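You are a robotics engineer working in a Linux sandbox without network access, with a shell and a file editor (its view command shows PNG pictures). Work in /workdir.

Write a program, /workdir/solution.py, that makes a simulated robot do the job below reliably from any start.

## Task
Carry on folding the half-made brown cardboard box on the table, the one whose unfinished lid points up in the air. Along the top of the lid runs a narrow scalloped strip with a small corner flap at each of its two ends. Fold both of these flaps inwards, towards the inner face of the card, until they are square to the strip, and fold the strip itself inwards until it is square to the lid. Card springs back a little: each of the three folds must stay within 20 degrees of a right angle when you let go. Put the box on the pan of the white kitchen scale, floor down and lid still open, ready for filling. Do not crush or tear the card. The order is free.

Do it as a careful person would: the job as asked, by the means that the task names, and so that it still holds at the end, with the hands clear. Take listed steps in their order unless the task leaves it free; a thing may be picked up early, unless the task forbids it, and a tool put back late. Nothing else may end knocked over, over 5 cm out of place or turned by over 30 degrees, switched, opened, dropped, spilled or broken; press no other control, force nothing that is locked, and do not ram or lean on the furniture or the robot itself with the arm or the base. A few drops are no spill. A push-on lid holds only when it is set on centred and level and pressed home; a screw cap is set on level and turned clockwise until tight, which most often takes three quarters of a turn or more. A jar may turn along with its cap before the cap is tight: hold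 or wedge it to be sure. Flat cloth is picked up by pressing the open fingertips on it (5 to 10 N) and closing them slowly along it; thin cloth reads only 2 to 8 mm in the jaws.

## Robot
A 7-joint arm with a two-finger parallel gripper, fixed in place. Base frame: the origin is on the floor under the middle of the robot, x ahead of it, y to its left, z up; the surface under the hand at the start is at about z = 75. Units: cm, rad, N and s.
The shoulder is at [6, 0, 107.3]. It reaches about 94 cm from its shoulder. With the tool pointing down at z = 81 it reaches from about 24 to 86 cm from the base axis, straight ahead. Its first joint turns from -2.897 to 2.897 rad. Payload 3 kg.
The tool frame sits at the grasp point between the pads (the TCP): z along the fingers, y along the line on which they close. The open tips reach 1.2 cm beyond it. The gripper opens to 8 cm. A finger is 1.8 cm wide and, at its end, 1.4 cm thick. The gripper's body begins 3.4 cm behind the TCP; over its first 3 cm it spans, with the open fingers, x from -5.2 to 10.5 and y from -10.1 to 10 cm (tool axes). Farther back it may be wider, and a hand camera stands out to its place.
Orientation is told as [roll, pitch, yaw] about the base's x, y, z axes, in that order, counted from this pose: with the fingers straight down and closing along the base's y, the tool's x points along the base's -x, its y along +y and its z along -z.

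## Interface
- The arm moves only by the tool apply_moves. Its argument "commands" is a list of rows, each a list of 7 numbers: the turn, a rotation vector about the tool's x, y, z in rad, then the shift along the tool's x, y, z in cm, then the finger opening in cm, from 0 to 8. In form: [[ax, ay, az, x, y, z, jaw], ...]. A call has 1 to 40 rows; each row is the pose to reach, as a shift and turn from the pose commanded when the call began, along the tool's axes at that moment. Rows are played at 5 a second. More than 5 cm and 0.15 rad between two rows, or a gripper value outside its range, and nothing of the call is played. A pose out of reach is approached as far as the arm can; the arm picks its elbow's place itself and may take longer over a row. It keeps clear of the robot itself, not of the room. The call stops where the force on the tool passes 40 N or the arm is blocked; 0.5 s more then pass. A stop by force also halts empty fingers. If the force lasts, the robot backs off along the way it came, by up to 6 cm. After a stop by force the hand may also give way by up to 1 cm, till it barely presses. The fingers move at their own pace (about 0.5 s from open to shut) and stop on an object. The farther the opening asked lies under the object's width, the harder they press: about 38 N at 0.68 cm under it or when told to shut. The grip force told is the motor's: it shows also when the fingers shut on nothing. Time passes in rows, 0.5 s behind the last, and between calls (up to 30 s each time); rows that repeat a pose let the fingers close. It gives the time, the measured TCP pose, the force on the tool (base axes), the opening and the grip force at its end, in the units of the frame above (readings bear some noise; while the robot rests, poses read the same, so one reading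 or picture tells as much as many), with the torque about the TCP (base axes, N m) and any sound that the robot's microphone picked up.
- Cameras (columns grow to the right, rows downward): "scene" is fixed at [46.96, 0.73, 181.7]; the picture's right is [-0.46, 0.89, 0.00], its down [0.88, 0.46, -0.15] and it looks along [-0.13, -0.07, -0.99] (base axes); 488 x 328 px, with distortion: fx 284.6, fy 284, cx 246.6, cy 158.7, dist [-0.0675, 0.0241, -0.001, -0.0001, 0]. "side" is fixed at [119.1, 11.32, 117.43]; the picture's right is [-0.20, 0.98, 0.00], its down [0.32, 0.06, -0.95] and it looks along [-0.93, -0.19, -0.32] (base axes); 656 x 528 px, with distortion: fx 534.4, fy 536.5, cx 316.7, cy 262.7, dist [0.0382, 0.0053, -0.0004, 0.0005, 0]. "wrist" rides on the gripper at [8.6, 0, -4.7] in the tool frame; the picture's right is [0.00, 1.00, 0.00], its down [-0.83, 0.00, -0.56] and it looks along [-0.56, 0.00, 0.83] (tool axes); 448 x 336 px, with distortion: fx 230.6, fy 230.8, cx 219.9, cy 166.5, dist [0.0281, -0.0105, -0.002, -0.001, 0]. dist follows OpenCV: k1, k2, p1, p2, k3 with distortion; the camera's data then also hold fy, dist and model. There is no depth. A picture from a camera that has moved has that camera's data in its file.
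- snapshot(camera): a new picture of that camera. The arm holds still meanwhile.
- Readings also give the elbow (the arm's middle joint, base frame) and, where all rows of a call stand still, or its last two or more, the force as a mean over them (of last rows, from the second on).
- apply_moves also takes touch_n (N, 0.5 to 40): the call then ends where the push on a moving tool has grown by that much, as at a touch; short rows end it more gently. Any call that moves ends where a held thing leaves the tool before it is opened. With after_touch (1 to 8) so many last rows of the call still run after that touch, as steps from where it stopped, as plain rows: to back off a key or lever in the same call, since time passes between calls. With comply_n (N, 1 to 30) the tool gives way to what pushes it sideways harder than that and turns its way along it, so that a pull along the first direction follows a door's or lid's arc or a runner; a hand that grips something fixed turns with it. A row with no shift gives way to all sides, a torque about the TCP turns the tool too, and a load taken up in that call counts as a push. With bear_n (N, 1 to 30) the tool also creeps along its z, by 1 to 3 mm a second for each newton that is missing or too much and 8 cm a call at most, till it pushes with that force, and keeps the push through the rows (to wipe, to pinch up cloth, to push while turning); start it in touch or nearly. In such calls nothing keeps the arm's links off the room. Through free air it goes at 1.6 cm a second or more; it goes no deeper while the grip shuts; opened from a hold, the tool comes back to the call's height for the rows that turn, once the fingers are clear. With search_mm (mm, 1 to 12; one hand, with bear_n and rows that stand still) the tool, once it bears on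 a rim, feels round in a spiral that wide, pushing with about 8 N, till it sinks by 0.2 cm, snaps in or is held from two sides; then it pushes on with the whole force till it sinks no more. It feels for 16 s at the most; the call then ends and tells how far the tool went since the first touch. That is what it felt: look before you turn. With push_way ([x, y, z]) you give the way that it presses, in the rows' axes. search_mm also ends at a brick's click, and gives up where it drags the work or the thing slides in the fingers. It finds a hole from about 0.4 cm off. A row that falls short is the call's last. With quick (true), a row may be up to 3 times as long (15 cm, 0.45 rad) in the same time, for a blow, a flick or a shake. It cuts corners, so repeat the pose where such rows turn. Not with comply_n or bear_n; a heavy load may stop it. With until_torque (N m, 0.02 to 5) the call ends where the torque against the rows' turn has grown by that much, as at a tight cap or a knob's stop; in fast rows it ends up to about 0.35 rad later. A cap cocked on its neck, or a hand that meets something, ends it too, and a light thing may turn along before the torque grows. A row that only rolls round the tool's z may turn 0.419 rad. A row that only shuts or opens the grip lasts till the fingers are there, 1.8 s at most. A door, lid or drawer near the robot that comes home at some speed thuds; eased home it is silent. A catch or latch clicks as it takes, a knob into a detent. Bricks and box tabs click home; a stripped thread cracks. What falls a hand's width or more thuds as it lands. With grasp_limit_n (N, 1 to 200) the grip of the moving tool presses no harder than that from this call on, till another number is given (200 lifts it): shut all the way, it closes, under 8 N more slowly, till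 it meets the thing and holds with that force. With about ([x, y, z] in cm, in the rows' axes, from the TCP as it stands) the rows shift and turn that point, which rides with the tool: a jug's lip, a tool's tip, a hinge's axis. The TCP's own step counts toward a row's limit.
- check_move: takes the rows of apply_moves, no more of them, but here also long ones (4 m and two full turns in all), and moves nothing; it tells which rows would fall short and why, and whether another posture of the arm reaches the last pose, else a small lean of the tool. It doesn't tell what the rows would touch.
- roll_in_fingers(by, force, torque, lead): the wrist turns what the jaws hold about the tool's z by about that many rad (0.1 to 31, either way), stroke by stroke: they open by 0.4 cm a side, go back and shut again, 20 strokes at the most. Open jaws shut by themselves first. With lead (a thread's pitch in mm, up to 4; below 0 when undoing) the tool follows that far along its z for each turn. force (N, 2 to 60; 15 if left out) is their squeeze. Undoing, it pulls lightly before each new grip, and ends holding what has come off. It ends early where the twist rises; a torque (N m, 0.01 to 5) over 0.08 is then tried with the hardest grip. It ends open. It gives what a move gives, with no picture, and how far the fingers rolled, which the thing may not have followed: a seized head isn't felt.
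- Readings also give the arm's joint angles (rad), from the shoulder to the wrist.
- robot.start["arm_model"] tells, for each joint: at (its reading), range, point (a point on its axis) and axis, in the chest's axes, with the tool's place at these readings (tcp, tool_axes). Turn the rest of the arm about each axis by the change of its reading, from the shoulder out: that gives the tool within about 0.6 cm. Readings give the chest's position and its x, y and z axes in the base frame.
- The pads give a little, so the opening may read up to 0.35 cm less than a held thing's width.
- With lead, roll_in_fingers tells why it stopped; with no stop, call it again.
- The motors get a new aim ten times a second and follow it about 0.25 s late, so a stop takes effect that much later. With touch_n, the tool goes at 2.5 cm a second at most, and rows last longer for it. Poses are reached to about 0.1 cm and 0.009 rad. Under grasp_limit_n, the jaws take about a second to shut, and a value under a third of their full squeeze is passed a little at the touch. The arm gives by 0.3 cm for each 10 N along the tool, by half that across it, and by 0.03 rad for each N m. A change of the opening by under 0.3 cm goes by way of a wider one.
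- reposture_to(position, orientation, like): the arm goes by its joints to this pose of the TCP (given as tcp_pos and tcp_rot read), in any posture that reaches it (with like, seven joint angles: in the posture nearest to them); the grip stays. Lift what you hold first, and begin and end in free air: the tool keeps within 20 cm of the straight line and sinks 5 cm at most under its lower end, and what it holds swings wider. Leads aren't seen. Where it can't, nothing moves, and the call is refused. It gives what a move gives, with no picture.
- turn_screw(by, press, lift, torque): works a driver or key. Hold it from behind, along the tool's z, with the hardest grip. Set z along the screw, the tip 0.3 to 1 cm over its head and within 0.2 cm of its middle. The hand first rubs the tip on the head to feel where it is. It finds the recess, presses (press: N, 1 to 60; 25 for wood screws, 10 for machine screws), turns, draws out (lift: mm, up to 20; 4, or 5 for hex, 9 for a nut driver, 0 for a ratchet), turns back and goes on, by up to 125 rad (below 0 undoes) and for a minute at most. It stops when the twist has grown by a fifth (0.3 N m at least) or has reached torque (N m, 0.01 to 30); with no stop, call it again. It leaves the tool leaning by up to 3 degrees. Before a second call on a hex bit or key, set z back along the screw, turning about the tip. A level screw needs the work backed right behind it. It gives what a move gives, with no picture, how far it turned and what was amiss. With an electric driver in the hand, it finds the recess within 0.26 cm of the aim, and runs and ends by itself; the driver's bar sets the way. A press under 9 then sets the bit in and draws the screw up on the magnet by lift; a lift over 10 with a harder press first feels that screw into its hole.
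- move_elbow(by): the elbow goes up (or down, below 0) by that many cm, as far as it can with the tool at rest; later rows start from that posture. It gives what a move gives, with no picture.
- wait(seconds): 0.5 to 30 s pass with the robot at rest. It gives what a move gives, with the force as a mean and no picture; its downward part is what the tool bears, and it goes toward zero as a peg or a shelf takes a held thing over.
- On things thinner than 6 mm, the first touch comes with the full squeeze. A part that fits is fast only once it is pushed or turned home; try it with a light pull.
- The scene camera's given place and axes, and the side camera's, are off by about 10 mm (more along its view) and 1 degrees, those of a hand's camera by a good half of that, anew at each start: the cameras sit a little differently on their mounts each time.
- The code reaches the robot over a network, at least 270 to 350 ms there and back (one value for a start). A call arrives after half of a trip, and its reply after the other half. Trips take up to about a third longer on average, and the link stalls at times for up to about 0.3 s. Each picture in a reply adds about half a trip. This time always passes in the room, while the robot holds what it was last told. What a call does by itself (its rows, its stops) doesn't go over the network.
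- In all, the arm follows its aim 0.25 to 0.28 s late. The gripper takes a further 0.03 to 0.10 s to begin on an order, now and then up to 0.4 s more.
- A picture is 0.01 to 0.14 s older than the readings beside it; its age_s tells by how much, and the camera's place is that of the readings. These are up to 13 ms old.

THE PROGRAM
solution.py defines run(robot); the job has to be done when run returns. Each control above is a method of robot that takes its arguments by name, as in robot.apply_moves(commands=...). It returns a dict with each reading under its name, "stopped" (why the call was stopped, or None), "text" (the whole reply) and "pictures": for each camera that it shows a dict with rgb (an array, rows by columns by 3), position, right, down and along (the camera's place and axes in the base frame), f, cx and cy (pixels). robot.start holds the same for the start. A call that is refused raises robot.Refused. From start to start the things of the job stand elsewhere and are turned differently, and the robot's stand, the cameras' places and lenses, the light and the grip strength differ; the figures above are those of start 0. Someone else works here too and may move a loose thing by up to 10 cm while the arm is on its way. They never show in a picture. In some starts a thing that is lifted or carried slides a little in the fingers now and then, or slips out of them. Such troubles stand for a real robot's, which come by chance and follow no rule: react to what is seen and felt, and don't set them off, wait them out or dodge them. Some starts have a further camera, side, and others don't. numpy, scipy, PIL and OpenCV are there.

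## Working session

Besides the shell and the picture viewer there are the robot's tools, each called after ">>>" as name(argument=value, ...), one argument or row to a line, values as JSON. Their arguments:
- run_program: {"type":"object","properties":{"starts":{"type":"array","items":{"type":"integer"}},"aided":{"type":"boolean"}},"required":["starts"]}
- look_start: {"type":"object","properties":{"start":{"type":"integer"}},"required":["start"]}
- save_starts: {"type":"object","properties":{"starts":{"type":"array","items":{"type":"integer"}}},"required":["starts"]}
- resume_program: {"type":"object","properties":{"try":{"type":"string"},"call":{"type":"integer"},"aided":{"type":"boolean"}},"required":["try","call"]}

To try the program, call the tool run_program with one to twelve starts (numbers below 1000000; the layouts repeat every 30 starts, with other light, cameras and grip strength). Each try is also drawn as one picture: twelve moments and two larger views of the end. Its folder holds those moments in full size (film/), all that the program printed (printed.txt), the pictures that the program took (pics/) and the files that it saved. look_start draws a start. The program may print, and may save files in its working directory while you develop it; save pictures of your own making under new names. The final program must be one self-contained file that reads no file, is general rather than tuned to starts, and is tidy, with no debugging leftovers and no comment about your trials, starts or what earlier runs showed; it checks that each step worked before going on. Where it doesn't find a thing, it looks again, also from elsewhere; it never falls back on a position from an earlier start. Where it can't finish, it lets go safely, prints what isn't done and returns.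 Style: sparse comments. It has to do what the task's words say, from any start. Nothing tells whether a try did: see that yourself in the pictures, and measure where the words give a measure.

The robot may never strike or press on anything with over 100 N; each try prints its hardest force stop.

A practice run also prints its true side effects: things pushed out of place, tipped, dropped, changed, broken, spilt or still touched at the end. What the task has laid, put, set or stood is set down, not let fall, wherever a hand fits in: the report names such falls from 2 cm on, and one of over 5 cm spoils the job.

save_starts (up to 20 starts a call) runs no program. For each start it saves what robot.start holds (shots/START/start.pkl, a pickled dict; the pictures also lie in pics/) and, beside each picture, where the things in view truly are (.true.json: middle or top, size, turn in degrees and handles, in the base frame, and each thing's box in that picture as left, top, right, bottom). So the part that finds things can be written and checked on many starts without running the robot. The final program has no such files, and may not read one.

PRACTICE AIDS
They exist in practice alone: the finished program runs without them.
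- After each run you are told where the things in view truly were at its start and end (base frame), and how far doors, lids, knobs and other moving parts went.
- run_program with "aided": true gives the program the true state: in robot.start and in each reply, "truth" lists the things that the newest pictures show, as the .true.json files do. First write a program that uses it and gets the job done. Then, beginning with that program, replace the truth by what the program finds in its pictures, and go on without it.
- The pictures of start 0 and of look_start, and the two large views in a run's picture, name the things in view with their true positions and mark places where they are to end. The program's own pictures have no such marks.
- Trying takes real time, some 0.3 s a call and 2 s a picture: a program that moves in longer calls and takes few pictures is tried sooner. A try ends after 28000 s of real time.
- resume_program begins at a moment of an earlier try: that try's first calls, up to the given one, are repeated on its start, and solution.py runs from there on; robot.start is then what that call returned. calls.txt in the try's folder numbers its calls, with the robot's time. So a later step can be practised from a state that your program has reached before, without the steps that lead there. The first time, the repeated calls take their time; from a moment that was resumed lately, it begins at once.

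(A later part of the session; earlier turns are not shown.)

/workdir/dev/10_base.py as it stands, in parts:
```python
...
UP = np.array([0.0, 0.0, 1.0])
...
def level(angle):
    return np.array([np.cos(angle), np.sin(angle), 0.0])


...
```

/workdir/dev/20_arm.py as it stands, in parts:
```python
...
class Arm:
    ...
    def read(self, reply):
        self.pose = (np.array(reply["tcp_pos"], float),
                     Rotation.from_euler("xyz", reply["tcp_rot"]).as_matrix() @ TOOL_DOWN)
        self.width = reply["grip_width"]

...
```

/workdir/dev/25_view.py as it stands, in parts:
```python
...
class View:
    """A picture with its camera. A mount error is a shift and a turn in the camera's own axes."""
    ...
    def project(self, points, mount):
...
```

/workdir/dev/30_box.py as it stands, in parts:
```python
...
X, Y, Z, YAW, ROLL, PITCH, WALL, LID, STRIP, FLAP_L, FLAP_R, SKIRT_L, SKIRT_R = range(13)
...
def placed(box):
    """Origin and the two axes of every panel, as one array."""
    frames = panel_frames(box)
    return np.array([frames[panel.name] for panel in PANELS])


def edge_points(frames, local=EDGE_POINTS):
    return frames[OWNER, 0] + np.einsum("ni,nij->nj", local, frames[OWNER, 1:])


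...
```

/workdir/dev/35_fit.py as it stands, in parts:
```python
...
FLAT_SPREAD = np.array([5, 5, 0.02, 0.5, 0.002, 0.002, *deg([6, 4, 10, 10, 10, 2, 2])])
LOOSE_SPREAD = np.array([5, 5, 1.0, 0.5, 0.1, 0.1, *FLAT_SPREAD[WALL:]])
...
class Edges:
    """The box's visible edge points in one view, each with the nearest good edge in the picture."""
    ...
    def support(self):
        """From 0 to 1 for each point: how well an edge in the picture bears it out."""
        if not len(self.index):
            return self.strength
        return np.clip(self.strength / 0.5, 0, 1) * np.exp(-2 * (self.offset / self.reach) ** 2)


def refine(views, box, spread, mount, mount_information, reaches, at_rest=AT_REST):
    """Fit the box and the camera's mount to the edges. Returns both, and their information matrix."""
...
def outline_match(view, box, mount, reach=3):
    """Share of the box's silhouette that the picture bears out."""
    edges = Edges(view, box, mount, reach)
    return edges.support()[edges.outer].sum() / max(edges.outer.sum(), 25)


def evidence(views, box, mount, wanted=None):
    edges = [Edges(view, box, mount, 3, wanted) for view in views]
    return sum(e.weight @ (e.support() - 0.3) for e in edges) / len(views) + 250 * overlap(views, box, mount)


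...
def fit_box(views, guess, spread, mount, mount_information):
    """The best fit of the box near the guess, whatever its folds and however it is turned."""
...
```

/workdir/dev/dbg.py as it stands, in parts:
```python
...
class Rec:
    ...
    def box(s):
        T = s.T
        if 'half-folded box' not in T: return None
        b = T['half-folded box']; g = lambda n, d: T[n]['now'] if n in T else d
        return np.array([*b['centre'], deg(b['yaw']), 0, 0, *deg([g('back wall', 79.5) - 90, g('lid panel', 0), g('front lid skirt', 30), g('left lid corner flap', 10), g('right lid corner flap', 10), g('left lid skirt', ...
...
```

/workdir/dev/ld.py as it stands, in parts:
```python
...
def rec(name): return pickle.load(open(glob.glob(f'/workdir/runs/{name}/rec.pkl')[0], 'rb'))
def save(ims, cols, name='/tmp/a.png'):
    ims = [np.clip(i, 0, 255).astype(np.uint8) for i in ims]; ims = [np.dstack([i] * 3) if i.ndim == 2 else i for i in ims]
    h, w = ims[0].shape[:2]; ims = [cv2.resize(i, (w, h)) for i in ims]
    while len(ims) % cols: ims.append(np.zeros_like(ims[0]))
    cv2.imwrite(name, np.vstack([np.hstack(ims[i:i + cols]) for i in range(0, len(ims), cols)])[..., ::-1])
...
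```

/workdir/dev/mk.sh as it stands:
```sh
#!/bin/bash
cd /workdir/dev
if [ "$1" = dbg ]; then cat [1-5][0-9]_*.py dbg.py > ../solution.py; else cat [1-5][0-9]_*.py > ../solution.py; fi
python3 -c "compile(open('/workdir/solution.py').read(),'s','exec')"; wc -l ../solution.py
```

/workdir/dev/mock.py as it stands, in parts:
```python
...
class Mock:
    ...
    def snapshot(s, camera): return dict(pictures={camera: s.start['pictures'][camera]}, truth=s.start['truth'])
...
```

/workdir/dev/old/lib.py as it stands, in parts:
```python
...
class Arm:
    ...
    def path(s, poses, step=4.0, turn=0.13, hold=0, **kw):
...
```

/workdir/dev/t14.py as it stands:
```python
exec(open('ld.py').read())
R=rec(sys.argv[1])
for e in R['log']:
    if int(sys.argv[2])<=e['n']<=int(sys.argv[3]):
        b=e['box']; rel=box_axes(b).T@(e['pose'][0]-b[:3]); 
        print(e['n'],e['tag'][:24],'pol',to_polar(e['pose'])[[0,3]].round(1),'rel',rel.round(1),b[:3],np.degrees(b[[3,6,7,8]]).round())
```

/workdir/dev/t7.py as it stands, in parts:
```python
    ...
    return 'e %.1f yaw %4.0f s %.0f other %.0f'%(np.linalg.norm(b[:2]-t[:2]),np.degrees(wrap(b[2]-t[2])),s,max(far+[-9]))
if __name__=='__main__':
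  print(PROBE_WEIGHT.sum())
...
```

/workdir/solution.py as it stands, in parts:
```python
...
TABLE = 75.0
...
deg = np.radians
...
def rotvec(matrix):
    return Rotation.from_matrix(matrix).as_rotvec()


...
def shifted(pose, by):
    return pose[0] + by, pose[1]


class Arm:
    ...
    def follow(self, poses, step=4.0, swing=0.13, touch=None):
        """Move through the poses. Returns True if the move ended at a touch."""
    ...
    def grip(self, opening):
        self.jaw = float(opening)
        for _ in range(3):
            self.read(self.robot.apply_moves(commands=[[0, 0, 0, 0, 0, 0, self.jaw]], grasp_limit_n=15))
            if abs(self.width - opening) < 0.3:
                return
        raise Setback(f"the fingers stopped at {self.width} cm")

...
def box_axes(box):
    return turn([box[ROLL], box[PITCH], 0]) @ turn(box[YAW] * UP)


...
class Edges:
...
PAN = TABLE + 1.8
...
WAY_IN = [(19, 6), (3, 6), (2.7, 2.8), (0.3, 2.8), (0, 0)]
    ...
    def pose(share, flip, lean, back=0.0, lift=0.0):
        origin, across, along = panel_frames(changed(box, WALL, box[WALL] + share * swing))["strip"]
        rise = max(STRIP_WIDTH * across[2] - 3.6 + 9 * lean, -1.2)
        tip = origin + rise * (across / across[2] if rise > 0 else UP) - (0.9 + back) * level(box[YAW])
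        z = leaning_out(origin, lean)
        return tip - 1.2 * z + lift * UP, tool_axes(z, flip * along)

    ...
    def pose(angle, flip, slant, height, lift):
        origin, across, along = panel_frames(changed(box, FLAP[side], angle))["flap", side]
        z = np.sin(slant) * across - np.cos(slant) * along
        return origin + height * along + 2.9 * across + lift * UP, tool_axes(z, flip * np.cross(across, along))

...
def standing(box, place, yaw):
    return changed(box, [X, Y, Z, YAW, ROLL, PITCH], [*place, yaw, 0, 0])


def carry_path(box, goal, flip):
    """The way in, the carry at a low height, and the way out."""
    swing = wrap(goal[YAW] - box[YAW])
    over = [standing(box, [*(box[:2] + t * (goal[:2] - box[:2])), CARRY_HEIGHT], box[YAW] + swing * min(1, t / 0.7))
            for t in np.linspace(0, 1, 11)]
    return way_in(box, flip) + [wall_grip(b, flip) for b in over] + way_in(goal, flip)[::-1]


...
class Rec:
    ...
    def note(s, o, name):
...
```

```bash
cd /workdir/dev && cat > t17.py <<'E'
exec(open('ld.py').read())
def overlay(v,box,mount,k=2):
    im=cv2.resize(np.clip(v.rgb,0,255).astype(np.uint8),None,fx=k,fy=k,interpolation=cv2.INTER_CUBIC); e=Edges(v,box,mount,3); px=v.project(edge_points(placed(box))[e.index],mount)
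    for p,s,o in zip(px,e.support(),e.outer): cv2.circle(im,tuple(np.int32(((p+.5)*k-.5)*16)),20,((0,0,255) if o else (0,255,255)) if s>.5 else (255,0,255),-1,shift=4)
    return im
def crop(im,v,box,mount,k=2,h=260):
    c=np.int32(v.project(box[:3]+11*UP-4*level(box[YAW]),mount)*k); im=np.pad(im,((h,h),(h,h),(0,0)))
    return im[max(c[1],0):max(c[1],0)+2*h,max(c[0],0):max(c[0],0)+2*h]
def surveys(name):
    L=[e for e in rec(name)['log'] if e['tag'].startswith('look_round<survey')]
    return [L[i:i+3] for i in range(0,len(L)-2,3)]
def refit(S):
    V=[View(e['pic'],e['width']) for e in S]; e=S[-1]
    first=e['est'] is None
    g=e['box'].copy() if first else e['est']
    return V,fit_box(V,g,FLAT_SPREAD if first else LOOSE_SPREAD,e['mount'],e['MI'])
if __name__=='__main__':
  ims=[]
  for a in sys.argv[1:]:
    name,n=a.split(':')
    S=[s for s in surveys(name) if s[-1]['n']==int(n)][0]
    V,(b,m,I)=refit(S); t=S[-1]['box']
    tb,tm,_=refine(V,t,LOOSE_SPREAD,S[-1]['mount'],S[-1]['MI'],[5,3,3])
    print(a,'fit',np.degrees(b[6:11]).round(),'truth',np.degrees(t[6:11]).round(),'from truth',np.degrees(tb[6:11]).round(),'ev',evidence(V,b,m).round(1),evidence(V,tb,tm).round(1),[outline_match(v,b,m).round(2) for v in V],[outline_match(v,tb,tm).round(2) for v in V])
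    ims+=[crop(overlay(v,b,m),v,b,m) for v in V]
  save(ims,3)
E
python3 t17.py 035_start13:21 035_start2:86 035_start11:90
```

```text
035_start13:21 fit [-5. -1. 60.  5.  3.] truth [-5.  5. 30. 10. 10.] from truth [-4.  3. 29. 10. 10.] ev 383.6 453.9 [np.float64(0.61), np.float64(0.58), np.float64(0.81)] [np.float64(0.88), np.float64(0.84), np.float64(0.93)]
035_start2:86 fit [-5.  3. 83. 84. 60.] truth [-4.  4. 83. 90. 91.] from truth [-4.  3. 83. 91. 91.] ev 400.7 399.8 [np.float64(0.82), np.float64(0.87), np.float64(0.89)] [np.float64(0.83), np.float64(0.86), np.float64(0.87)]
035_start11:90 fit [-3.  0. 44. 87. 91.] truth [-4.  3. 84. 91. 90.] from truth [-4.  3. 83. 88. 90.] ev 375.8 425.0 [np.float64(0.58), np.float64(0.59), np.float64(0.75)] [np.float64(0.84), np.float64(0.89), np.float64(0.85)]
```

View /tmp/a.png

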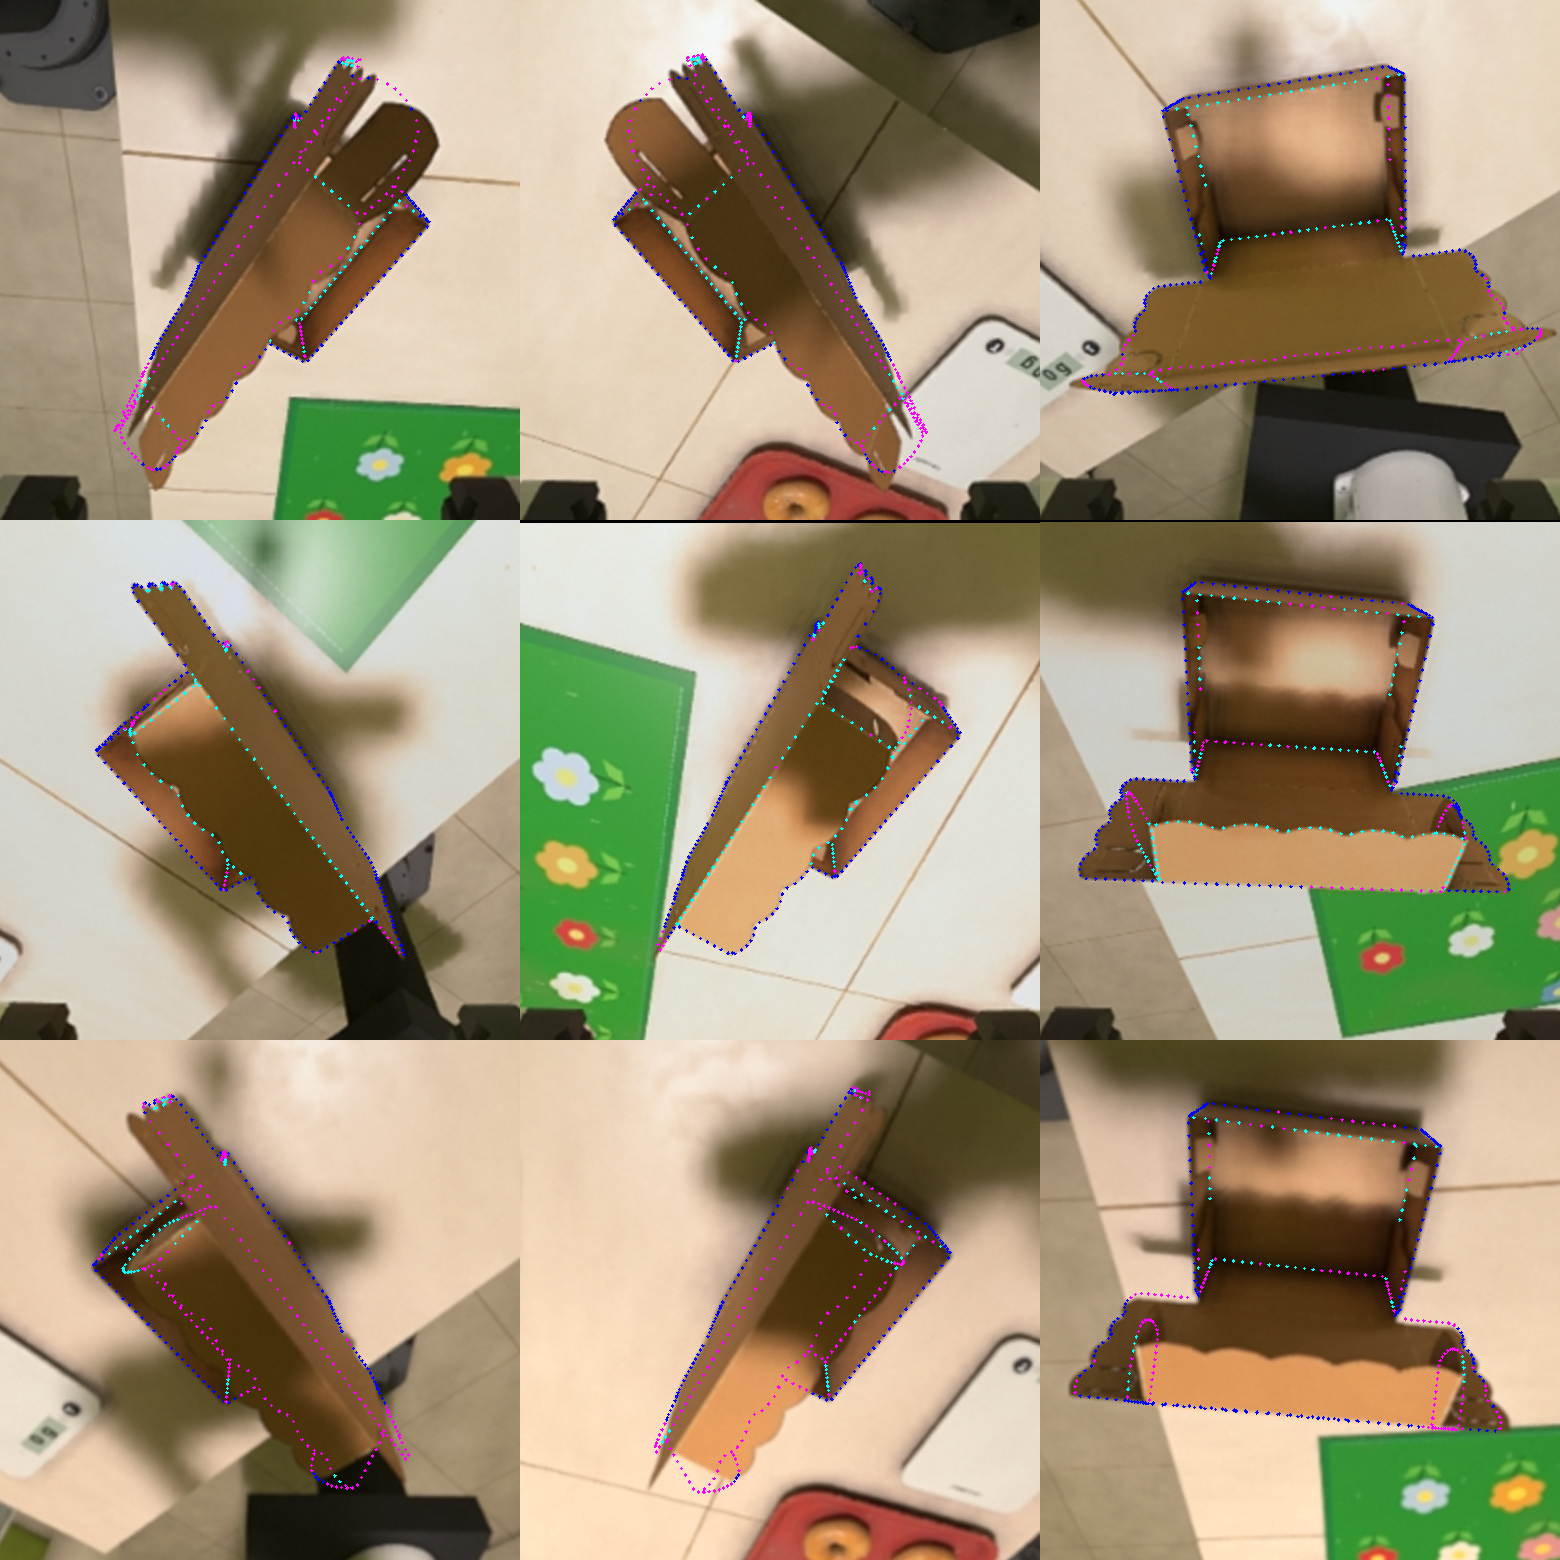

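```bash
cd /workdir/dev && nproc && free -g | head -2 && ls ../runs | tr '\n' ' ' && cat > h1.py <<'E'
import os; os.environ['OMP_NUM_THREADS']=os.environ['OPENBLAS_NUM_THREADS']='1'
exec(open('t17.py').read().split("if __name__")[0])
import time, multiprocessing as mp
cv2.setNumThreads(1)
def one(a):
    name,S=a; t0=time.time(); V,(b,m,I)=refit(S); dt=time.time()-t0; t=S[-1]['box']
    tb,tm,_=refine(V,t,LOOSE_SPREAD,S[-1]['mount'],S[-1]['MI'],[5,3,3])
    return name,S[-1]['n'],b,t,tb,evidence(V,b,m),evidence(V,tb,tm),min(outline_match(v,b,m) for v in V),dt
if __name__=='__main__':
    names=sorted(os.path.basename(os.path.dirname(p)) for a in sys.argv[1:] for p in glob.glob(f'/workdir/runs/{a}*/rec.pkl'))
    jobs=[(n,S) for n in names for S in surveys(n) if S[-1]['box'] is not None and abs(S[-1]['box'][WALL])<.6 and S[-1]['box'][LID]<1 and S[-1]['box'][STRIP]>0]
    R=mp.Pool(os.cpu_count()).map(one,jobs,1); bad=0
    for name,n,b,t,tb,e,te,m,dt in R:
        d=np.degrees(b-t)[8:11]
        if np.abs(d).max()>6.5 or te>e+15 or m<.68:
            bad+=1; print(name,n,'fit',np.degrees(b[6:11]).round(),'true',np.degrees(t[6:11]).round(),'ft',np.degrees(tb[8:11]).round(),'ev %.0f %.0f m %.2f'%(e,te,m))
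    print(len(R),'surveys',bad,'listed; time mean %.1f max %.1f'%(np.mean([r[-1] for r in R]),max(r[-1] for r in R)))
E
time python3 h1.py 027 034 035
```

```text
2
               total        used        free      shared  buff/cache   available
Mem:               3           0           3           0           0           3
003_start3 004_start3 005_start2 006_start2 007_start2 008_start19 008_start6 008_start9 009_start19 009_start6 009_start9 010_start0 010_start1 010_start12 010_start6 011_start6 012_start6 013_start0 013_start10 013_start12 013_start3 013_start4 013_start5 013_start7 013_start8 014_start7 015_start3 015_start37 015_start7 016_start7 017_start7 018_start3 019_start3 020_start12 020_start14 020_start25 020_start7 021_start7 022_start7 023_start3 024_start14 025_start14 026_start3 027_start12 027_start14 027_start25 027_start7 028_start25 029_start12 030_start12 031_start12 032_start12 033_start2 033_start9 034_start12 034_start2 034_start25 035_start11 035_start13 035_start2 035_start25 027_start12 6 fit [-11.   0.  29.  10.  10.] true [-10.  -0.  30.  10.  10.] ft [30. 10.  7.] ev 453 470 m 0.77
027_start12 148 fit [-4.  3. 81. 89. 79.] true [-4.  3. 82. 90. 90.] ft [81. 89. 90.] ev 385 385 m 0.88
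027_start7 54 fit [-5.  4. 32. -1. 90.] true [-6.  6. 31. 10. 90.] ft [30. 10. 90.] ev 420 437 m 0.79
034_start12 6 fit [-11.   0.  29.  10.  10.] true [-10.  -0.  30.  10.  10.] ft [30. 10.  6.] ev 454 470 m 0.77
034_start12 118 fit [-4.  3. 81. 89. 80.] true [-4.  3. 82. 91. 89.] ft [81. 89. 89.] ev 387 385 m 0.89
035_start11 90 fit [-3.  0. 44. 87. 91.] true [-4.  3. 84. 91. 90.] ft [83. 88. 90.] ev 376 425 m 0.58
035_start11 104 fit [-13.  16.  85.  72.  67.] true [-13.  17.  84.  91.  90.] ft [84. 88. 89.] ev 429 427 m 0.85
035_start11 122 fit [-12.   9.  83.  79.  46.] true [-12.  10.  84.  90.  74.] ft [83. 89. 73.] ev 415 415 m 0.79
035_start11 140 fit [-13.  14.  77.  81.  65.] true [-12.  15.  77.  90.  90.] ft [77. 88. 89.] ev 426 424 m 0.81
035_start13 21 fit [-5. -1. 60.  5.  3.] true [-5.  5. 30. 10. 10.] ft [29. 10. 10.] ev 384 454 m 0.58
035_start13 86 fit [-4.  3. 84. 89. 70.] true [-4.  4. 84. 90. 94.] ft [84. 89. 94.] ev 415 415 m 0.89
035_start13 155 fit [-13.  13.  82.  67.  79.] true [-13.  14.  81.  90.  91.] ft [82. 89. 90.] ev 413 413 m 0.88
035_start13 173 fit [-14.  14.  75.  89.  80.] true [-14.  16.  75.  90.  90.] ft [75. 90. 90.] ev 414 413 m 0.89
035_start13 187 fit [-15.  14.  85.  89.  80.] true [-15.  16.  84.  90.  90.] ft [84. 89. 90.] ev 415 413 m 0.89
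035_start2 71 fit [-11.   3.  83.  83.  90.] true [-11.   4.  84.  90.  91.] ft [83. 93. 90.] ev 376 374 m 0.82
035_start2 86 fit [-5.  3. 83. 84. 60.] true [-4.  4. 83. 90. 91.] ft [83. 91. 91.] ev 401 400 m 0.82
035_start2 119 fit [-4.  3. 79. 83. 59.] true [-4.  4. 79. 90. 91.] ft [78. 91. 91.] ev 401 400 m 0.84
035_start2 140 fit [-10.   2.  83.  86.  58.] true [-10.   3.  83.  90.  71.] ft [82. 91. 70.] ev 374 371 m 0.79
035_start2 155 fit [-4.  3. 82. 84. 59.] true [-4.  4. 83. 90. 71.] ft [82. 91. 71.] ev 401 399 m 0.83
035_start2 191 fit [-13.  11.  83.  85.  50.] true [-13.  13.  84.  90.  90.] ft [83. 91. 89.] ev 390 387 m 0.74
035_start2 227 fit [-7.  7. 81. 82. 47.] true [-7.  8. 81. 90. 47.] ft [81. 91. 47.] ev 397 395 m 0.81
035_start2 253 fit [-10.  -3.  81.  88.  48.] true [-19.   6.  82.  90.  48.] ft [81. 89. 48.] ev 502 529 m 0.72
035_start25 86 fit [-3.  2. 83. 90. 82.] true [-3.  4. 84. 90. 90.] ft [83. 90. 88.] ev 416 415 m 0.84
035_start25 122 fit [-8. -8. 71. 89. 89.] true [-16.   0.  81.  90.  89.] ft [82. 88. 88.] ev 577 603 m 0.72
035_start25 128 fit [-16.  -1.  71.  95.  88.] true [-16.   0.  81.  90.  89.] ft [82. 89. 88.] ev 589 591 m 0.82
035_start25 134 fit [-17.  -1.  72.  89.  89.] true [-16.   0.  81.  90.  89.] ft [82. 89. 88.] ev 602 600 m 0.82
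102 surveys 26 listed; time mean 5.1 max 18.0
real	4m30.086s
user	8m48.461s
sys	0m2.915s
```

```bash
cd /workdir/dev && for a in "034_start12 75 103" "035_start25 86 122" "035_start2 227 306" "035_start13 118 155" "027_start14 70 200" "027_start7 70 200"; do echo $a; python3 t14.py $a | grep -v "look_round<locate" | cut -c1-150 | awk 'NR>0' | grep -E "scale_is|confirm_box<place|survey" | awk '{print $1,$2,$(NF-3),$(NF-2),$(NF-1),$NF}' | tr '\n' '|'; echo; done; sed -n 100,116p ../runs/035_start25/calls.txt
```

```text
034_start12 75 103
75 look_round<survey<f [109. -7. 5. 84.]|85 confirm_box<place<work [109. -7. 5. 84.]|87 confirm_box<place<work [109. -7. 5. 84.]|92 scale_is_under<f<place 45. -10. 5. 82.]|99 look_round<survey<f 45. -17. -0. 82.]|101 look_round<survey<f 45. -17. -0. 82.]|103 look_round<survey<f 45. -17. -0. 82.]|
035_start25 86 122
86 look_round<survey<f [-102. -3. 4. 84.]|96 confirm_box<place<work [-102. -3. 4. 84.]|98 confirm_box<place<work [-102. -3. 4. 84.]|107 scale_is_under<f<place [-135. -5. 4. 82.]|118 look_round<survey<f [-135. -16. 0. 81.]|120 look_round<survey<f [-135. -16. 0. 81.]|122 look_round<survey<f [-135. -16. 0. 81.]|
035_start2 227 306
227 look_round<survey<f [87. -7. 8. 81.]|238 confirm_box<place<work [87. -7. 8. 81.]|240 confirm_box<place<work [87. -7. 8. 81.]|249 look_round<survey<f [152. -19. 6. 82.]|251 look_round<survey<f [152. -19. 6. 82.]|253 look_round<survey<f [152. -19. 6. 82.]|263 confirm_box<place<work [152. -19. 6. 82.]|266 look_round<survey<f [152. -19. 6. 82.]|268 look_round<survey<f [152. -19. 6. 82.]|270 look_round<survey<f [152. -19. 6. 82.]|280 confirm_box<place<work [152. -19. 6. 82.]|282 confirm_box<place<work [152. -19. 6. 82.]|291 scale_is_under<f<place [-180. -19. 6. 81.]|302 look_round<survey<f [-180. -19. 5.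 81.]|304 look_round<survey<f [-180. -19. 5. 81.]|306 look_round<survey<f [-180. -19. 5. 81.]|
035_start13 118 155
118 look_round<survey<f 21. -13. 17. 84.]|129 confirm_box<place<work 21. -13. 17. 84.]|131 confirm_box<place<work 21. -13. 17. 84.]|140 scale_is_under<f<place 46. -13. 17. 82.]|151 look_round<survey<f 46. -13. 14. 81.]|153 look_round<survey<f 46. -13. 14. 81.]|155 look_round<survey<f 46. -13. 14. 81.]|
027_start14 70 200
76 look_round<survey<f [128. -9. 4. 35.]|78 look_round<survey<f [128. -9. 4. 35.]|80 look_round<survey<f [128. -9. 4. 35.]|91 look_round<survey<f [128. -6. 6. 35.]|93 look_round<survey<f [128. -6. 6. 35.]|95 look_round<survey<f [128. -6. 6. 35.]|105 look_round<survey<f [128. -10. 7. 84.]|107 look_round<survey<f [128. -10. 7. 84.]|109 look_round<survey<f [128. -10. 7. 84.]|119 confirm_box<place<work [128. -10. 7. 84.]|121 confirm_box<place<work [128. -10. 7. 84.]|126 scale_is_under<f<place 46. -11. 7. 82.]|135 look_round<survey<f [128. -15. 5. 81.]|137 look_round<survey<f [128. -15. 5. 81.]|139 look_round<survey<f [128. -15. 5. 81.]|150 look_round<survey<f [128. -4. 6. 81.]|152 look_round<survey<f [128. -4. 6. 81.]|154 look_round<survey<f [128. -4. 6. 81.]|164 confirm_box<place<work [128. -4. 6. 81.]|166 confirm_box<place<work [128. -4. 6. 81.]|175 scale_is_under<f<place 45. -10. 6. 80.]|186 look_round<survey<f 45. -14. 5. 80.]|188 look_round<survey<f 45. -14. 5. 80.]|190 look_round<survey<f 45. -14. 5. 80.]|
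027_start7 70 200
70 look_round<survey<f 3. -7. 10. 29.]|72 look_round<survey<f 3. -7. 10. 29.]|82 look_round<survey<f 3. -12. 16. 81.]|84 look_round<survey<f 3. -12. 16. 81.]|86 look_round<survey<f 3. -12. 16. 81.]|96 confirm_box<place<work 3. -12. 16. 81.]|98 confirm_box<place<work 3. -12. 16. 81.]|103 scale_is_under<f<place [-135. -12. 16. 80.]|110 look_round<survey<f [-135. -12. 15. 79.]|112 look_round<survey<f [-135. -12. 15. 79.]|114 look_round<survey<f [-135. -12. 15. 79.]|
100 254.3 s apply_moves
101 255.7 s wait
102 257.0 s wait
103 258.4 s wait
104 259.7 s wait
105 262.2 s apply_moves
106 275.6 s apply_moves
107 275.9 s snapshot
108 277.4 s wait
109 278.7 s wait
110 280.0 s wait
111 281.4 s wait
112 282.5 s apply_moves
113 286.3 s apply_moves
114 287.8 s apply_moves
115 291.7 s apply_moves
116 292.9 s apply_moves
```

```bash
cd /workdir/dev && cat > exp.py <<'E'

def run(robot):
    r = Rec(robot); arm = Arm(r); arm.jaw = 0.0
    def show(tag):
        r.r and r.note(r.r.snapshot(camera='scene'), 's'); r.note(r.r.snapshot(camera='wrist'), 's')
        T = r.T; b = r.box(); A = box_axes(b)
        print(tag, r.o['t'], T['half-folded box']['foot_top_z'], 'wall', T.get('back wall', {}).get('now'), 'lid', T['lid panel']['now'], 'strip x', (A.T @ (np.array(T['front lid skirt']['centre']) - b[:3])).round(1), 'tcp', (A.T @ (arm.pose[0] - b[:3])).round(2), r.o['grip_width'], r.o['wrist_force'])
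    show('hover'); ahead = level(r.box()[YAW])
    floor = arm.pose[0][2] - 6
    arm.follow([shifted(arm.pose, (PAN + 1.0 - floor) * UP)], step=0.4, touch=2.5); show('+1')
    floor = arm.pose[0][2] - 6
    print(arm.follow([shifted(arm.pose, (TABLE - 0.4 - floor) * UP)], step=0.12, touch=2.5)); show('down')
    arm.grip(8); show('open')
    p = arm.pose
    for up, far in WAY_IN[::-1][1:]:
        arm.follow([shifted(p, up * UP + far * ahead)], step=2); show((up, far))
E
./mk.sh dbg; cat exp.py >> ../solution.py
```

```text
1099 ../solution.py
```

>>> resume_program(
  try="035_start25",
  call=111,
  aided=true,
)

```text
start 25: the program crashed; ended at 278 s after 2 calls; force stops 0; side effects: half box front is still touched; picture: runs/036_start25/film.png
truly, at the start (base frame, cm): right lid corner flap middle [45.3, 43.8, 95.9], turned to 10.0 degrees (shut 90.0, open 0.0); left lid corner flap middle [25.0, 47.5, 95.9], turned to 10.0 degrees (shut 90.0, open 0.0); front lid skirt middle [35.2, 46.0, 96.0], turned to 30.0 degrees (shut 90.0, open 0.0); half-folded box middle [33.6, 37.3, 75.0], turned -100.0 degrees; kitchen scale pan top [39.9, 67.3, 76.8], turned -45.0 degrees; lid left locking tongue middle [24.8, 48.3, 92.2], turned to -0.0 degrees (shut 11.0, open 0.0); lid right locking tongue middle [45.7, 44.5, 92.2], turned to -0.0 degrees (shut 11.0, open 0.0); lid panel middle [35.1, 45.6, 88.0], turned to -0.0 degrees (shut 90.0, open 0.0); left lid skirt middle [24.8, 47.4, 87.5], turned to -0.0 degrees (shut 90.0, open 0.0); right lid skirt middle [45.5, 43.6, 87.5], turned to -0.0 degrees (shut 90.0, open 0.0); front left locking tongue middle [25.7, 35.2, 79.6], turned to 25.0 degrees (shut 25.0, open 0.0); front right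 locking tongue middle [40.4, 32.6, 79.6], turned to 25.0 degrees (shut 25.0, open 0.0); front wall middle [32.6, 31.4, 78.5], turned to 90.0 degrees (shut 90.0, open 0.0); front left corner flap middle [25.4, 35.7, 78.5], turned to 90.0 degrees (shut 90.0, open 0.0); front right corner flap middle [40.8, 32.9, 78.5], turned to 90.0 degrees (shut 90.0, open 0.0); back right locking tongue middle [42.1, 39.4, 79.4], turned to -0.0 degrees (shut 25.0, open 0.0)
truly, at the end (base frame, cm): right lid corner flap middle [51.3, 67.3, 95.8], turned to 89.5 degrees (shut 90.0, open 0.0); left lid corner flap middle [39.7, 78.9, 95.8], turned to 90.1 degrees (shut 90.0, open 0.0); front lid skirt middle [46.1, 73.7, 97.8], turned to 81.6 degrees (shut 90.0, open 0.0); half-folded box middle [39.6, 67.1, 78.4], turned -135.0 degrees; kitchen scale pan top [39.9, 67.3, 76.8], turned -45.0 degrees; front wall middle [35.4, 62.9, 82.0], turned to 89.8 degrees (shut 90.0, open 0.0); front right locking tongue middle [42.4, 59.4, 83.0], turned to 25.0 degrees (shut 25.0, open 0.0); front left locking tongue middle [31.9, 70.0, 83.0], turned to 25.0 degrees (shut 25.0, open 0.0); front right corner flap middle [43.0, 59.5, 82.0], turned to 89.9 degrees (shut 90.0, open 0.0); front left corner flap middle [31.9, 70.5, 82.0], turned to 89.9 degrees (shut 90.0, open 0.0); kitchen scale middle [38.7, 66.0, 75.9], turned -45.0 degrees; kitchen scale tare button middle [36.5, 56.0, 76.9], slid to -0.0 (shut 0.0, open 0.2); right wall middle [45.3, 61.5, 81.7], turned to 90.0 degrees (shut 90.0, open 0.0); left wall middle [33.9, 72.8, 81.7], turned to 90.0 degrees (shut 90.0, open 0.0); back right locking tongue middle [47.7, 64.0, 82.8], turned to -0.0 degrees (shut 25.0, open 0.0);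 back right corner flap middle [48.1, 64.8, 82.3], turned to 93.0 degrees (shut 90.0, open 0.0)
truly, parts that move: right lid corner flap turns from 90 (shut) to 0 (open) degrees: 10 at the start, 9.2 to 90.4 on the way, 89.5 at the end; left lid corner flap turns from 90 (shut) to 0 (open) degrees: 10 at the start, 10 to 90.9 on the way, 90.1 at the end; front lid skirt turns from 90 (shut) to 0 (open) degrees: 30 at the start, 27.2 to 91.3 on the way, 81.6 at the end; lid left locking tongue turns from 11 (shut) to 0 (open) degrees: -0 at the start, -0 to -0 on the way, -0 at the end; lid right locking tongue turns from 11 (shut) to 0 (open) degrees: -0 at the start, -0 to -0 on the way, -0 at the end; lid panel turns from 90 (shut) to 0 (open) degrees: -0 at the start, -0 to 13 on the way, 3.1 at the end; left lid skirt turns from 90 (shut) to 0 (open) degrees: -0 at the start, -0 to -0 on the way, -0 at the end; right lid skirt turns from 90 (shut) to 0 (open) degrees: -0 at the start, -0 to -0 on the way, -0 at the end
Traceback (most recent call last):
  File "solution.py", line 1107, in run
    show('hover'); ahead = level(r.box()[YAW])
    ~~~~^^^^^^^^^
  File "solution.py", line 1106, in show
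    print(tag, r.o['t'], T['half-folded box']['foot_top_z'], 'wall', T.get('back wall', {}).get('now'), 'lid', T['lid panel']['now'], 'strip x', (A.T @ (np.array(T['front lid skirt']['centre']) - b[:3])).round(1), 'tcp', (A.T @ (arm.pose[0] - b[:3])).round(2), r.o['grip_width'], r.o['wrist_force'])
                                                                                                               ~^^^^^^^^^^^^^
KeyError: 'lid panel'
```

```bash
cd /workdir/dev && sed -i "s/T\['lid panel'\]\['now'\]/T.get('lid panel', {}).get('now')/" exp.py && ./mk.sh dbg; cat exp.py >> ../solution.py
```

```text
1099 ../solution.py
```

>>> resume_program(
  try="035_start25",
  call=111,
  aided=true,
)

```text
start 25: the program ran to its end; ended at 298 s after 23 calls; force stops 0; side effects: none; picture: runs/037_start25/film.png
truly, at the start (base frame, cm): right lid corner flap middle [45.3, 43.8, 95.9], turned to 10.0 degrees (shut 90.0, open 0.0); left lid corner flap middle [25.0, 47.5, 95.9], turned to 10.0 degrees (shut 90.0, open 0.0); front lid skirt middle [35.2, 46.0, 96.0], turned to 30.0 degrees (shut 90.0, open 0.0); half-folded box middle [33.6, 37.3, 75.0], turned -100.0 degrees; kitchen scale pan top [39.9, 67.3, 76.8], turned -45.0 degrees; lid left locking tongue middle [24.8, 48.3, 92.2], turned to -0.0 degrees (shut 11.0, open 0.0); lid right locking tongue middle [45.7, 44.5, 92.2], turned to -0.0 degrees (shut 11.0, open 0.0); lid panel middle [35.1, 45.6, 88.0], turned to -0.0 degrees (shut 90.0, open 0.0); left lid skirt middle [24.8, 47.4, 87.5], turned to -0.0 degrees (shut 90.0, open 0.0); right lid skirt middle [45.5, 43.6, 87.5], turned to -0.0 degrees (shut 90.0, open 0.0); front left locking tongue middle [25.7, 35.2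, 79.6], turned to 25.0 degrees (shut 25.0, open 0.0); front right locking tongue middle [40.4, 32.6, 79.6], turned to 25.0 degrees (shut 25.0, open 0.0); front wall middle [32.6, 31.4, 78.5], turned to 90.0 degrees (shut 90.0, open 0.0); front left corner flap middle [25.4, 35.7, 78.5], turned to 90.0 degrees (shut 90.0, open 0.0); front right corner flap middle [40.8, 32.9, 78.5], turned to 90.0 degrees (shut 90.0, open 0.0); back right locking tongue middle [42.1, 39.4, 79.4], turned to -0.0 degrees (shut 25.0, open 0.0)
truly, at the end (base frame, cm): right lid corner flap middle [51.4, 67.3, 94.3], turned to 89.4 degrees (shut 90.0, open 0.0); left lid corner flap middle [39.8, 78.9, 94.3], turned to 90.0 degrees (shut 90.0, open 0.0); front lid skirt middle [46.2, 73.8, 96.3], turned to 81.3 degrees (shut 90.0, open 0.0); half-folded box middle [39.7, 67.2, 76.8], turned -135.0 degrees; kitchen scale pan top [39.9, 67.3, 76.8], turned -45.0 degrees; front wall middle [35.4, 63.0, 80.3], turned to 90.0 degrees (shut 90.0, open 0.0); front right locking tongue middle [42.5, 59.5, 81.4], turned to 25.0 degrees (shut 25.0, open 0.0); front left locking tongue middle [31.9, 70.0, 81.4], turned to 25.0 degrees (shut 25.0, open 0.0); front right corner flap middle [43.1, 59.5, 80.3], turned to 89.9 degrees (shut 90.0, open 0.0); front left corner flap middle [32.0, 70.6, 80.3], turned to 89.9 degrees (shut 90.0, open 0.0); lid panel middle [46.4, 74.0, 89.5], turned to 0.3 degrees (shut 90.0, open 0.0); kitchen scale tare button middle [36.5, 56.0, 76.9], slid to -0.0 (shut 0.0, open 0.2); right wall middle [45.3, 61.6, 80.1], turned to 90.0 degrees (shut 90.0, open 0.0); left wall middle [34.0, 72.9, 80.1], turned to 90.0 degrees (shut 90.0, open 0.0); lid right locking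 tongue middle [54.8, 67.3, 93.6], turned to -0.0 degrees (shut 11.0, open 0.0); back right locking tongue middle [47.8, 64.1, 81.2], turned to -0.0 degrees (shut 25.0, open 0.0)
truly, parts that move: right lid corner flap turns from 90 (shut) to 0 (open) degrees: 10 at the start, 10 to 89.5 on the way, 89.4 at the end; left lid corner flap turns from 90 (shut) to 0 (open) degrees: 10 at the start, 10 to 90.1 on the way, 90 at the end; front lid skirt turns from 90 (shut) to 0 (open) degrees: 30 at the start, 30 to 81.7 on the way, 81.3 at the end; lid left locking tongue turns from 11 (shut) to 0 (open) degrees: -0 at the start, -0 to -0 on the way, -0 at the end; lid right locking tongue turns from 11 (shut) to 0 (open) degrees: -0 at the start, -0 to -0 on the way, -0 at the end; lid panel turns from 90 (shut) to 0 (open) degrees: -0 at the start, -0 to 0.3 on the way, 0.3 at the end; left lid skirt turns from 90 (shut) to 0 (open) degrees: -0 at the start, -0 to -0 on the way, -0 at the end; right lid skirt turns from 90 (shut) to 0 (open) degrees: -0 at the start, -0 to -0 on the way, -0 at the end
hover 277.0 [78.3, 78.6] wall None lid None strip x [-9.3 -0.1 19.4] tcp [5.95 0.13 5.78] 0.07 [0.1, -0.4, -0.4]
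+1 279.1 [78.0, 78.2] wall None lid None strip x [-9.3  0.  19.4] tcp [6.03 0.18 5.76] 0.07 [0.5, 0.0, 0.2]
True
down 283.9 [76.8, 76.9] wall None lid None strip x [-9.3 -0.1 19.5] tcp [5.99 0.13 5.74] 0.07 [-0.2, -0.9, -0.5]
open 286.3 [76.8, 76.9] wall None lid None strip x [-9.3 -0.1 19.5] tcp [6.   0.13 5.73] 7.99 [-0.7, 0.4, -0.4]
(0.3, 2.8) 288.6 [76.8, 76.9] wall None lid None strip x [-9.3 -0.1 19.5] tcp [8.81 0.13 5.97] 7.99 [0.1, 0.6, 1.3]
(2.7, 2.8) 291.0 [76.8, 76.9] wall None lid None strip x [-9.3 -0.1 19.5] tcp [8.86 0.15 8.43] 7.99 [-0.1, 0.2, -0.5]
(3, 6) 293.4 [76.8, 76.9] wall None lid None strip x [-9.3 -0.1 19.5] tcp [12.03  0.12  8.68] 7.99 [-0.1, 0.3, -0.2]
(19, 6) 297.1 [76.8, 76.9] wall None lid 0.3 strip x [-9.3 -0.1 19.5] tcp [11.8   0.08 24.76] 7.99 [-0.2, 0.4, 0.2]
```

```bash
cd /workdir/dev && sed -n 94,101p ../runs/035_start25/calls.txt | tr '\n' '|'; cat > exp.py <<'E'

def run(robot):
    r = Rec(robot); arm = Arm(r); arm.jaw = 8.0
    def show(tag):
        r.T.pop('front lid skirt', None); r.T.pop('right lid corner flap', None)
        for c in robot_cams: r.note(r.r.snapshot(camera=c), 's')
        T = r.T; b = r.box(); A = box_axes(b)
        print(tag, r.o['t'], T['half-folded box']['foot_top_z'], 'strip', (A.T @ (np.array(T.get('front lid skirt', {}).get('centre', [0, 0, 0])) - b[:3])).round(1), 'tcp', (A.T @ (arm.pose[0] - b[:3])).round(2), r.o['grip_width'])
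    robot_cams = ['scene', 'wrist']
    show('start'); box = r.box()
    path = [p for p in (carry_path(box, standing(box, [39.7, 67.1, PAN], deg(-135)), f) for f in (1, -1)) if np.linalg.norm(rotvec(p[0][1].T @ arm.pose[1])) < .1][0]
    for i in (2, 3, 4): arm.follow(path[i:i + 1], step=1.5, touch=3); show(('in', i))
    arm.grip(0); show('pinch')
    arm.follow(path[5:6], step=.5); show('up')
    for i in (6, 8, 11, 15): arm.follow(path[i:i + 1], step=2, swing=.05, touch=4); show(('touch', i))
E
./mk.sh dbg; cat exp.py >> ../solution.py
```

```text
94 235.5 s apply_moves|95 235.8 s check_move|96 236.1 s snapshot|97 243.6 s apply_moves|98 243.9 s snapshot|99 248.4 s apply_moves|100 254.3 s apply_moves|101 255.7 s wait|1099 ../solution.py
```

>>> resume_program(
  try="035_start25",
  call=98,
  aided=true,
)

```text
start 25: the program ran to its end; ended at 281 s after 29 calls; force stops 0; side effects: half box front is still touched; picture: runs/038_start25/film.png
truly, at the start (base frame, cm): right lid corner flap middle [45.3, 43.8, 95.9], turned to 10.0 degrees (shut 90.0, open 0.0); left lid corner flap middle [25.0, 47.5, 95.9], turned to 10.0 degrees (shut 90.0, open 0.0); front lid skirt middle [35.2, 46.0, 96.0], turned to 30.0 degrees (shut 90.0, open 0.0); half-folded box middle [33.6, 37.3, 75.0], turned -100.0 degrees; kitchen scale pan top [39.9, 67.3, 76.8], turned -45.0 degrees; lid left locking tongue middle [24.8, 48.3, 92.2], turned to -0.0 degrees (shut 11.0, open 0.0); lid right locking tongue middle [45.7, 44.5, 92.2], turned to -0.0 degrees (shut 11.0, open 0.0); lid panel middle [35.1, 45.6, 88.0], turned to -0.0 degrees (shut 90.0, open 0.0); left lid skirt middle [24.8, 47.4, 87.5], turned to -0.0 degrees (shut 90.0, open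 0.0); right lid skirt middle [45.5, 43.6, 87.5], turned to -0.0 degrees (shut 90.0, open 0.0); front left locking tongue middle [25.7, 35.2, 79.6], turned to 25.0 degrees (shut 25.0, open 0.0); front right locking tongue middle [40.4, 32.6, 79.6], turned to 25.0 degrees (shut 25.0, open 0.0); front wall middle [32.6, 31.4, 78.5], turned to 90.0 degrees (shut 90.0, open 0.0); front left corner flap middle [25.4, 35.7, 78.5], turned to 90.0 degrees (shut 90.0, open 0.0); front right corner flap middle [40.8, 32.9, 78.5], turned to 90.0 degrees (shut 90.0, open 0.0); back right locking tongue middle [42.1, 39.4, 79.4], turned to -0.0 degrees (shut 25.0, open 0.0)
truly, at the end (base frame, cm): right lid corner flap middle [51.2, 66.7, 95.8], turned to 89.5 degrees (shut 90.0, open 0.0); left lid corner flap middle [39.6, 78.3, 95.9], turned to 90.1 degrees (shut 90.0, open 0.0); front lid skirt middle [46.0, 73.1, 97.8], turned to 81.6 degrees (shut 90.0, open 0.0); half-folded box middle [39.7, 66.9, 78.4], turned -135.0 degrees; kitchen scale pan top [39.9, 67.3, 76.8], turned -45.0 degrees; front wall middle [35.5, 62.7, 81.9], turned to 89.8 degrees (shut 90.0, open 0.0); front left locking tongue middle [32.0, 69.7, 82.9], turned to 25.0 degrees (shut 25.0, open 0.0); front right locking tongue middle [42.5, 59.2, 82.9], turned to 25.0 degrees (shut 25.0, open 0.0); front left corner flap middle [32.0, 70.3, 81.9], turned to 90.0 degrees (shut 90.0, open 0.0); front right corner flap middle [43.1, 59.2, 81.9], turned to 90.0 degrees (shut 90.0, open 0.0); kitchen scale middle [38.7, 66.0, 75.9], turned -45.0 degrees; kitchen scale tare button middle [36.5, 56.0, 76.9], slid to -0.0 (shut 0.0, open 0.2); left wall middle [34.1, 72.6, 81.7], turned to 90.0 degrees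 (shut 90.0, open 0.0); right wall middle [45.4, 61.3, 81.7], turned to 90.0 degrees (shut 90.0, open 0.0); back right locking tongue middle [47.9, 63.7, 82.8], turned to -0.0 degrees (shut 25.0, open 0.0); back left corner flap middle [37.3, 75.4, 82.3], turned to 93.0 degrees (shut 90.0, open 0.0)
truly, parts that move: right lid corner flap turns from 90 (shut) to 0 (open) degrees: 10 at the start, 9.2 to 90.4 on the way, 89.5 at the end; left lid corner flap turns from 90 (shut) to 0 (open) degrees: 10 at the start, 10 to 90.9 on the way, 90.1 at the end; front lid skirt turns from 90 (shut) to 0 (open) degrees: 30 at the start, 27.2 to 91.3 on the way, 81.6 at the end; lid left locking tongue turns from 11 (shut) to 0 (open) degrees: -0 at the start, -0 to -0 on the way, -0 at the end; lid right locking tongue turns from 11 (shut) to 0 (open) degrees: -0 at the start, -0 to -0 on the way, -0 at the end; lid panel turns from 90 (shut) to 0 (open) degrees: -0 at the start, -0 to 13 on the way, 1.5 at the end; left lid skirt turns from 90 (shut) to 0 (open) degrees: -0 at the start, -0 to -0 on the way, -0 at the end; right lid skirt turns from 90 (shut) to 0 (open) degrees: -0 at the start, -0 to -0 on the way, -0 at the end
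start 240.2 [75.0, 75.1] strip [-4.3  0.1 19.6] tcp [12.09  0.22  9.07] 8.01
('in', 2) 243.6 [75.0, 75.1] strip [-4.3  0.1 19.6] tcp [8.65 0.02 8.65] 8.01
('in', 3) 246.4 [75.0, 75.1] strip [-4.3  0.1 19.6] tcp [8.87 0.09 6.27] 8.01
('in', 4) 249.5 [75.0, 75.1] strip [-4.3  0.1 19.6] tcp [ 6.07 -0.08  6.01] 8.01
pinch 256.4 [75.0, 75.1] strip [-4.9 -0.  19.5] tcp [ 6.02 -0.11  5.89] 0.08
up 259.7 [78.2, 78.3] strip [-6.3 -0.  19.5] tcp [ 6.03 -0.13  5.96] 0.08
('touch', 6) 262.8 [78.1, 78.4] strip [-7.4  0.2 19.6] tcp [ 6.02 -0.12  6.03] 0.08
('touch', 8) 267.5 [78.3, 78.5] strip [-7.9 -0.1 19.5] tcp [ 6.01 -0.08  5.99] 0.08
('touch', 11) 273.2 [78.3, 78.5] strip [-8.4 -0.  19.5] tcp [ 5.98 -0.04  5.97] 0.08
('touch', 15) 280.1 [78.3, 78.5] strip [-8.8  0.1 19.4] tcp [ 5.95 -0.08  6.  ] 0.08
```

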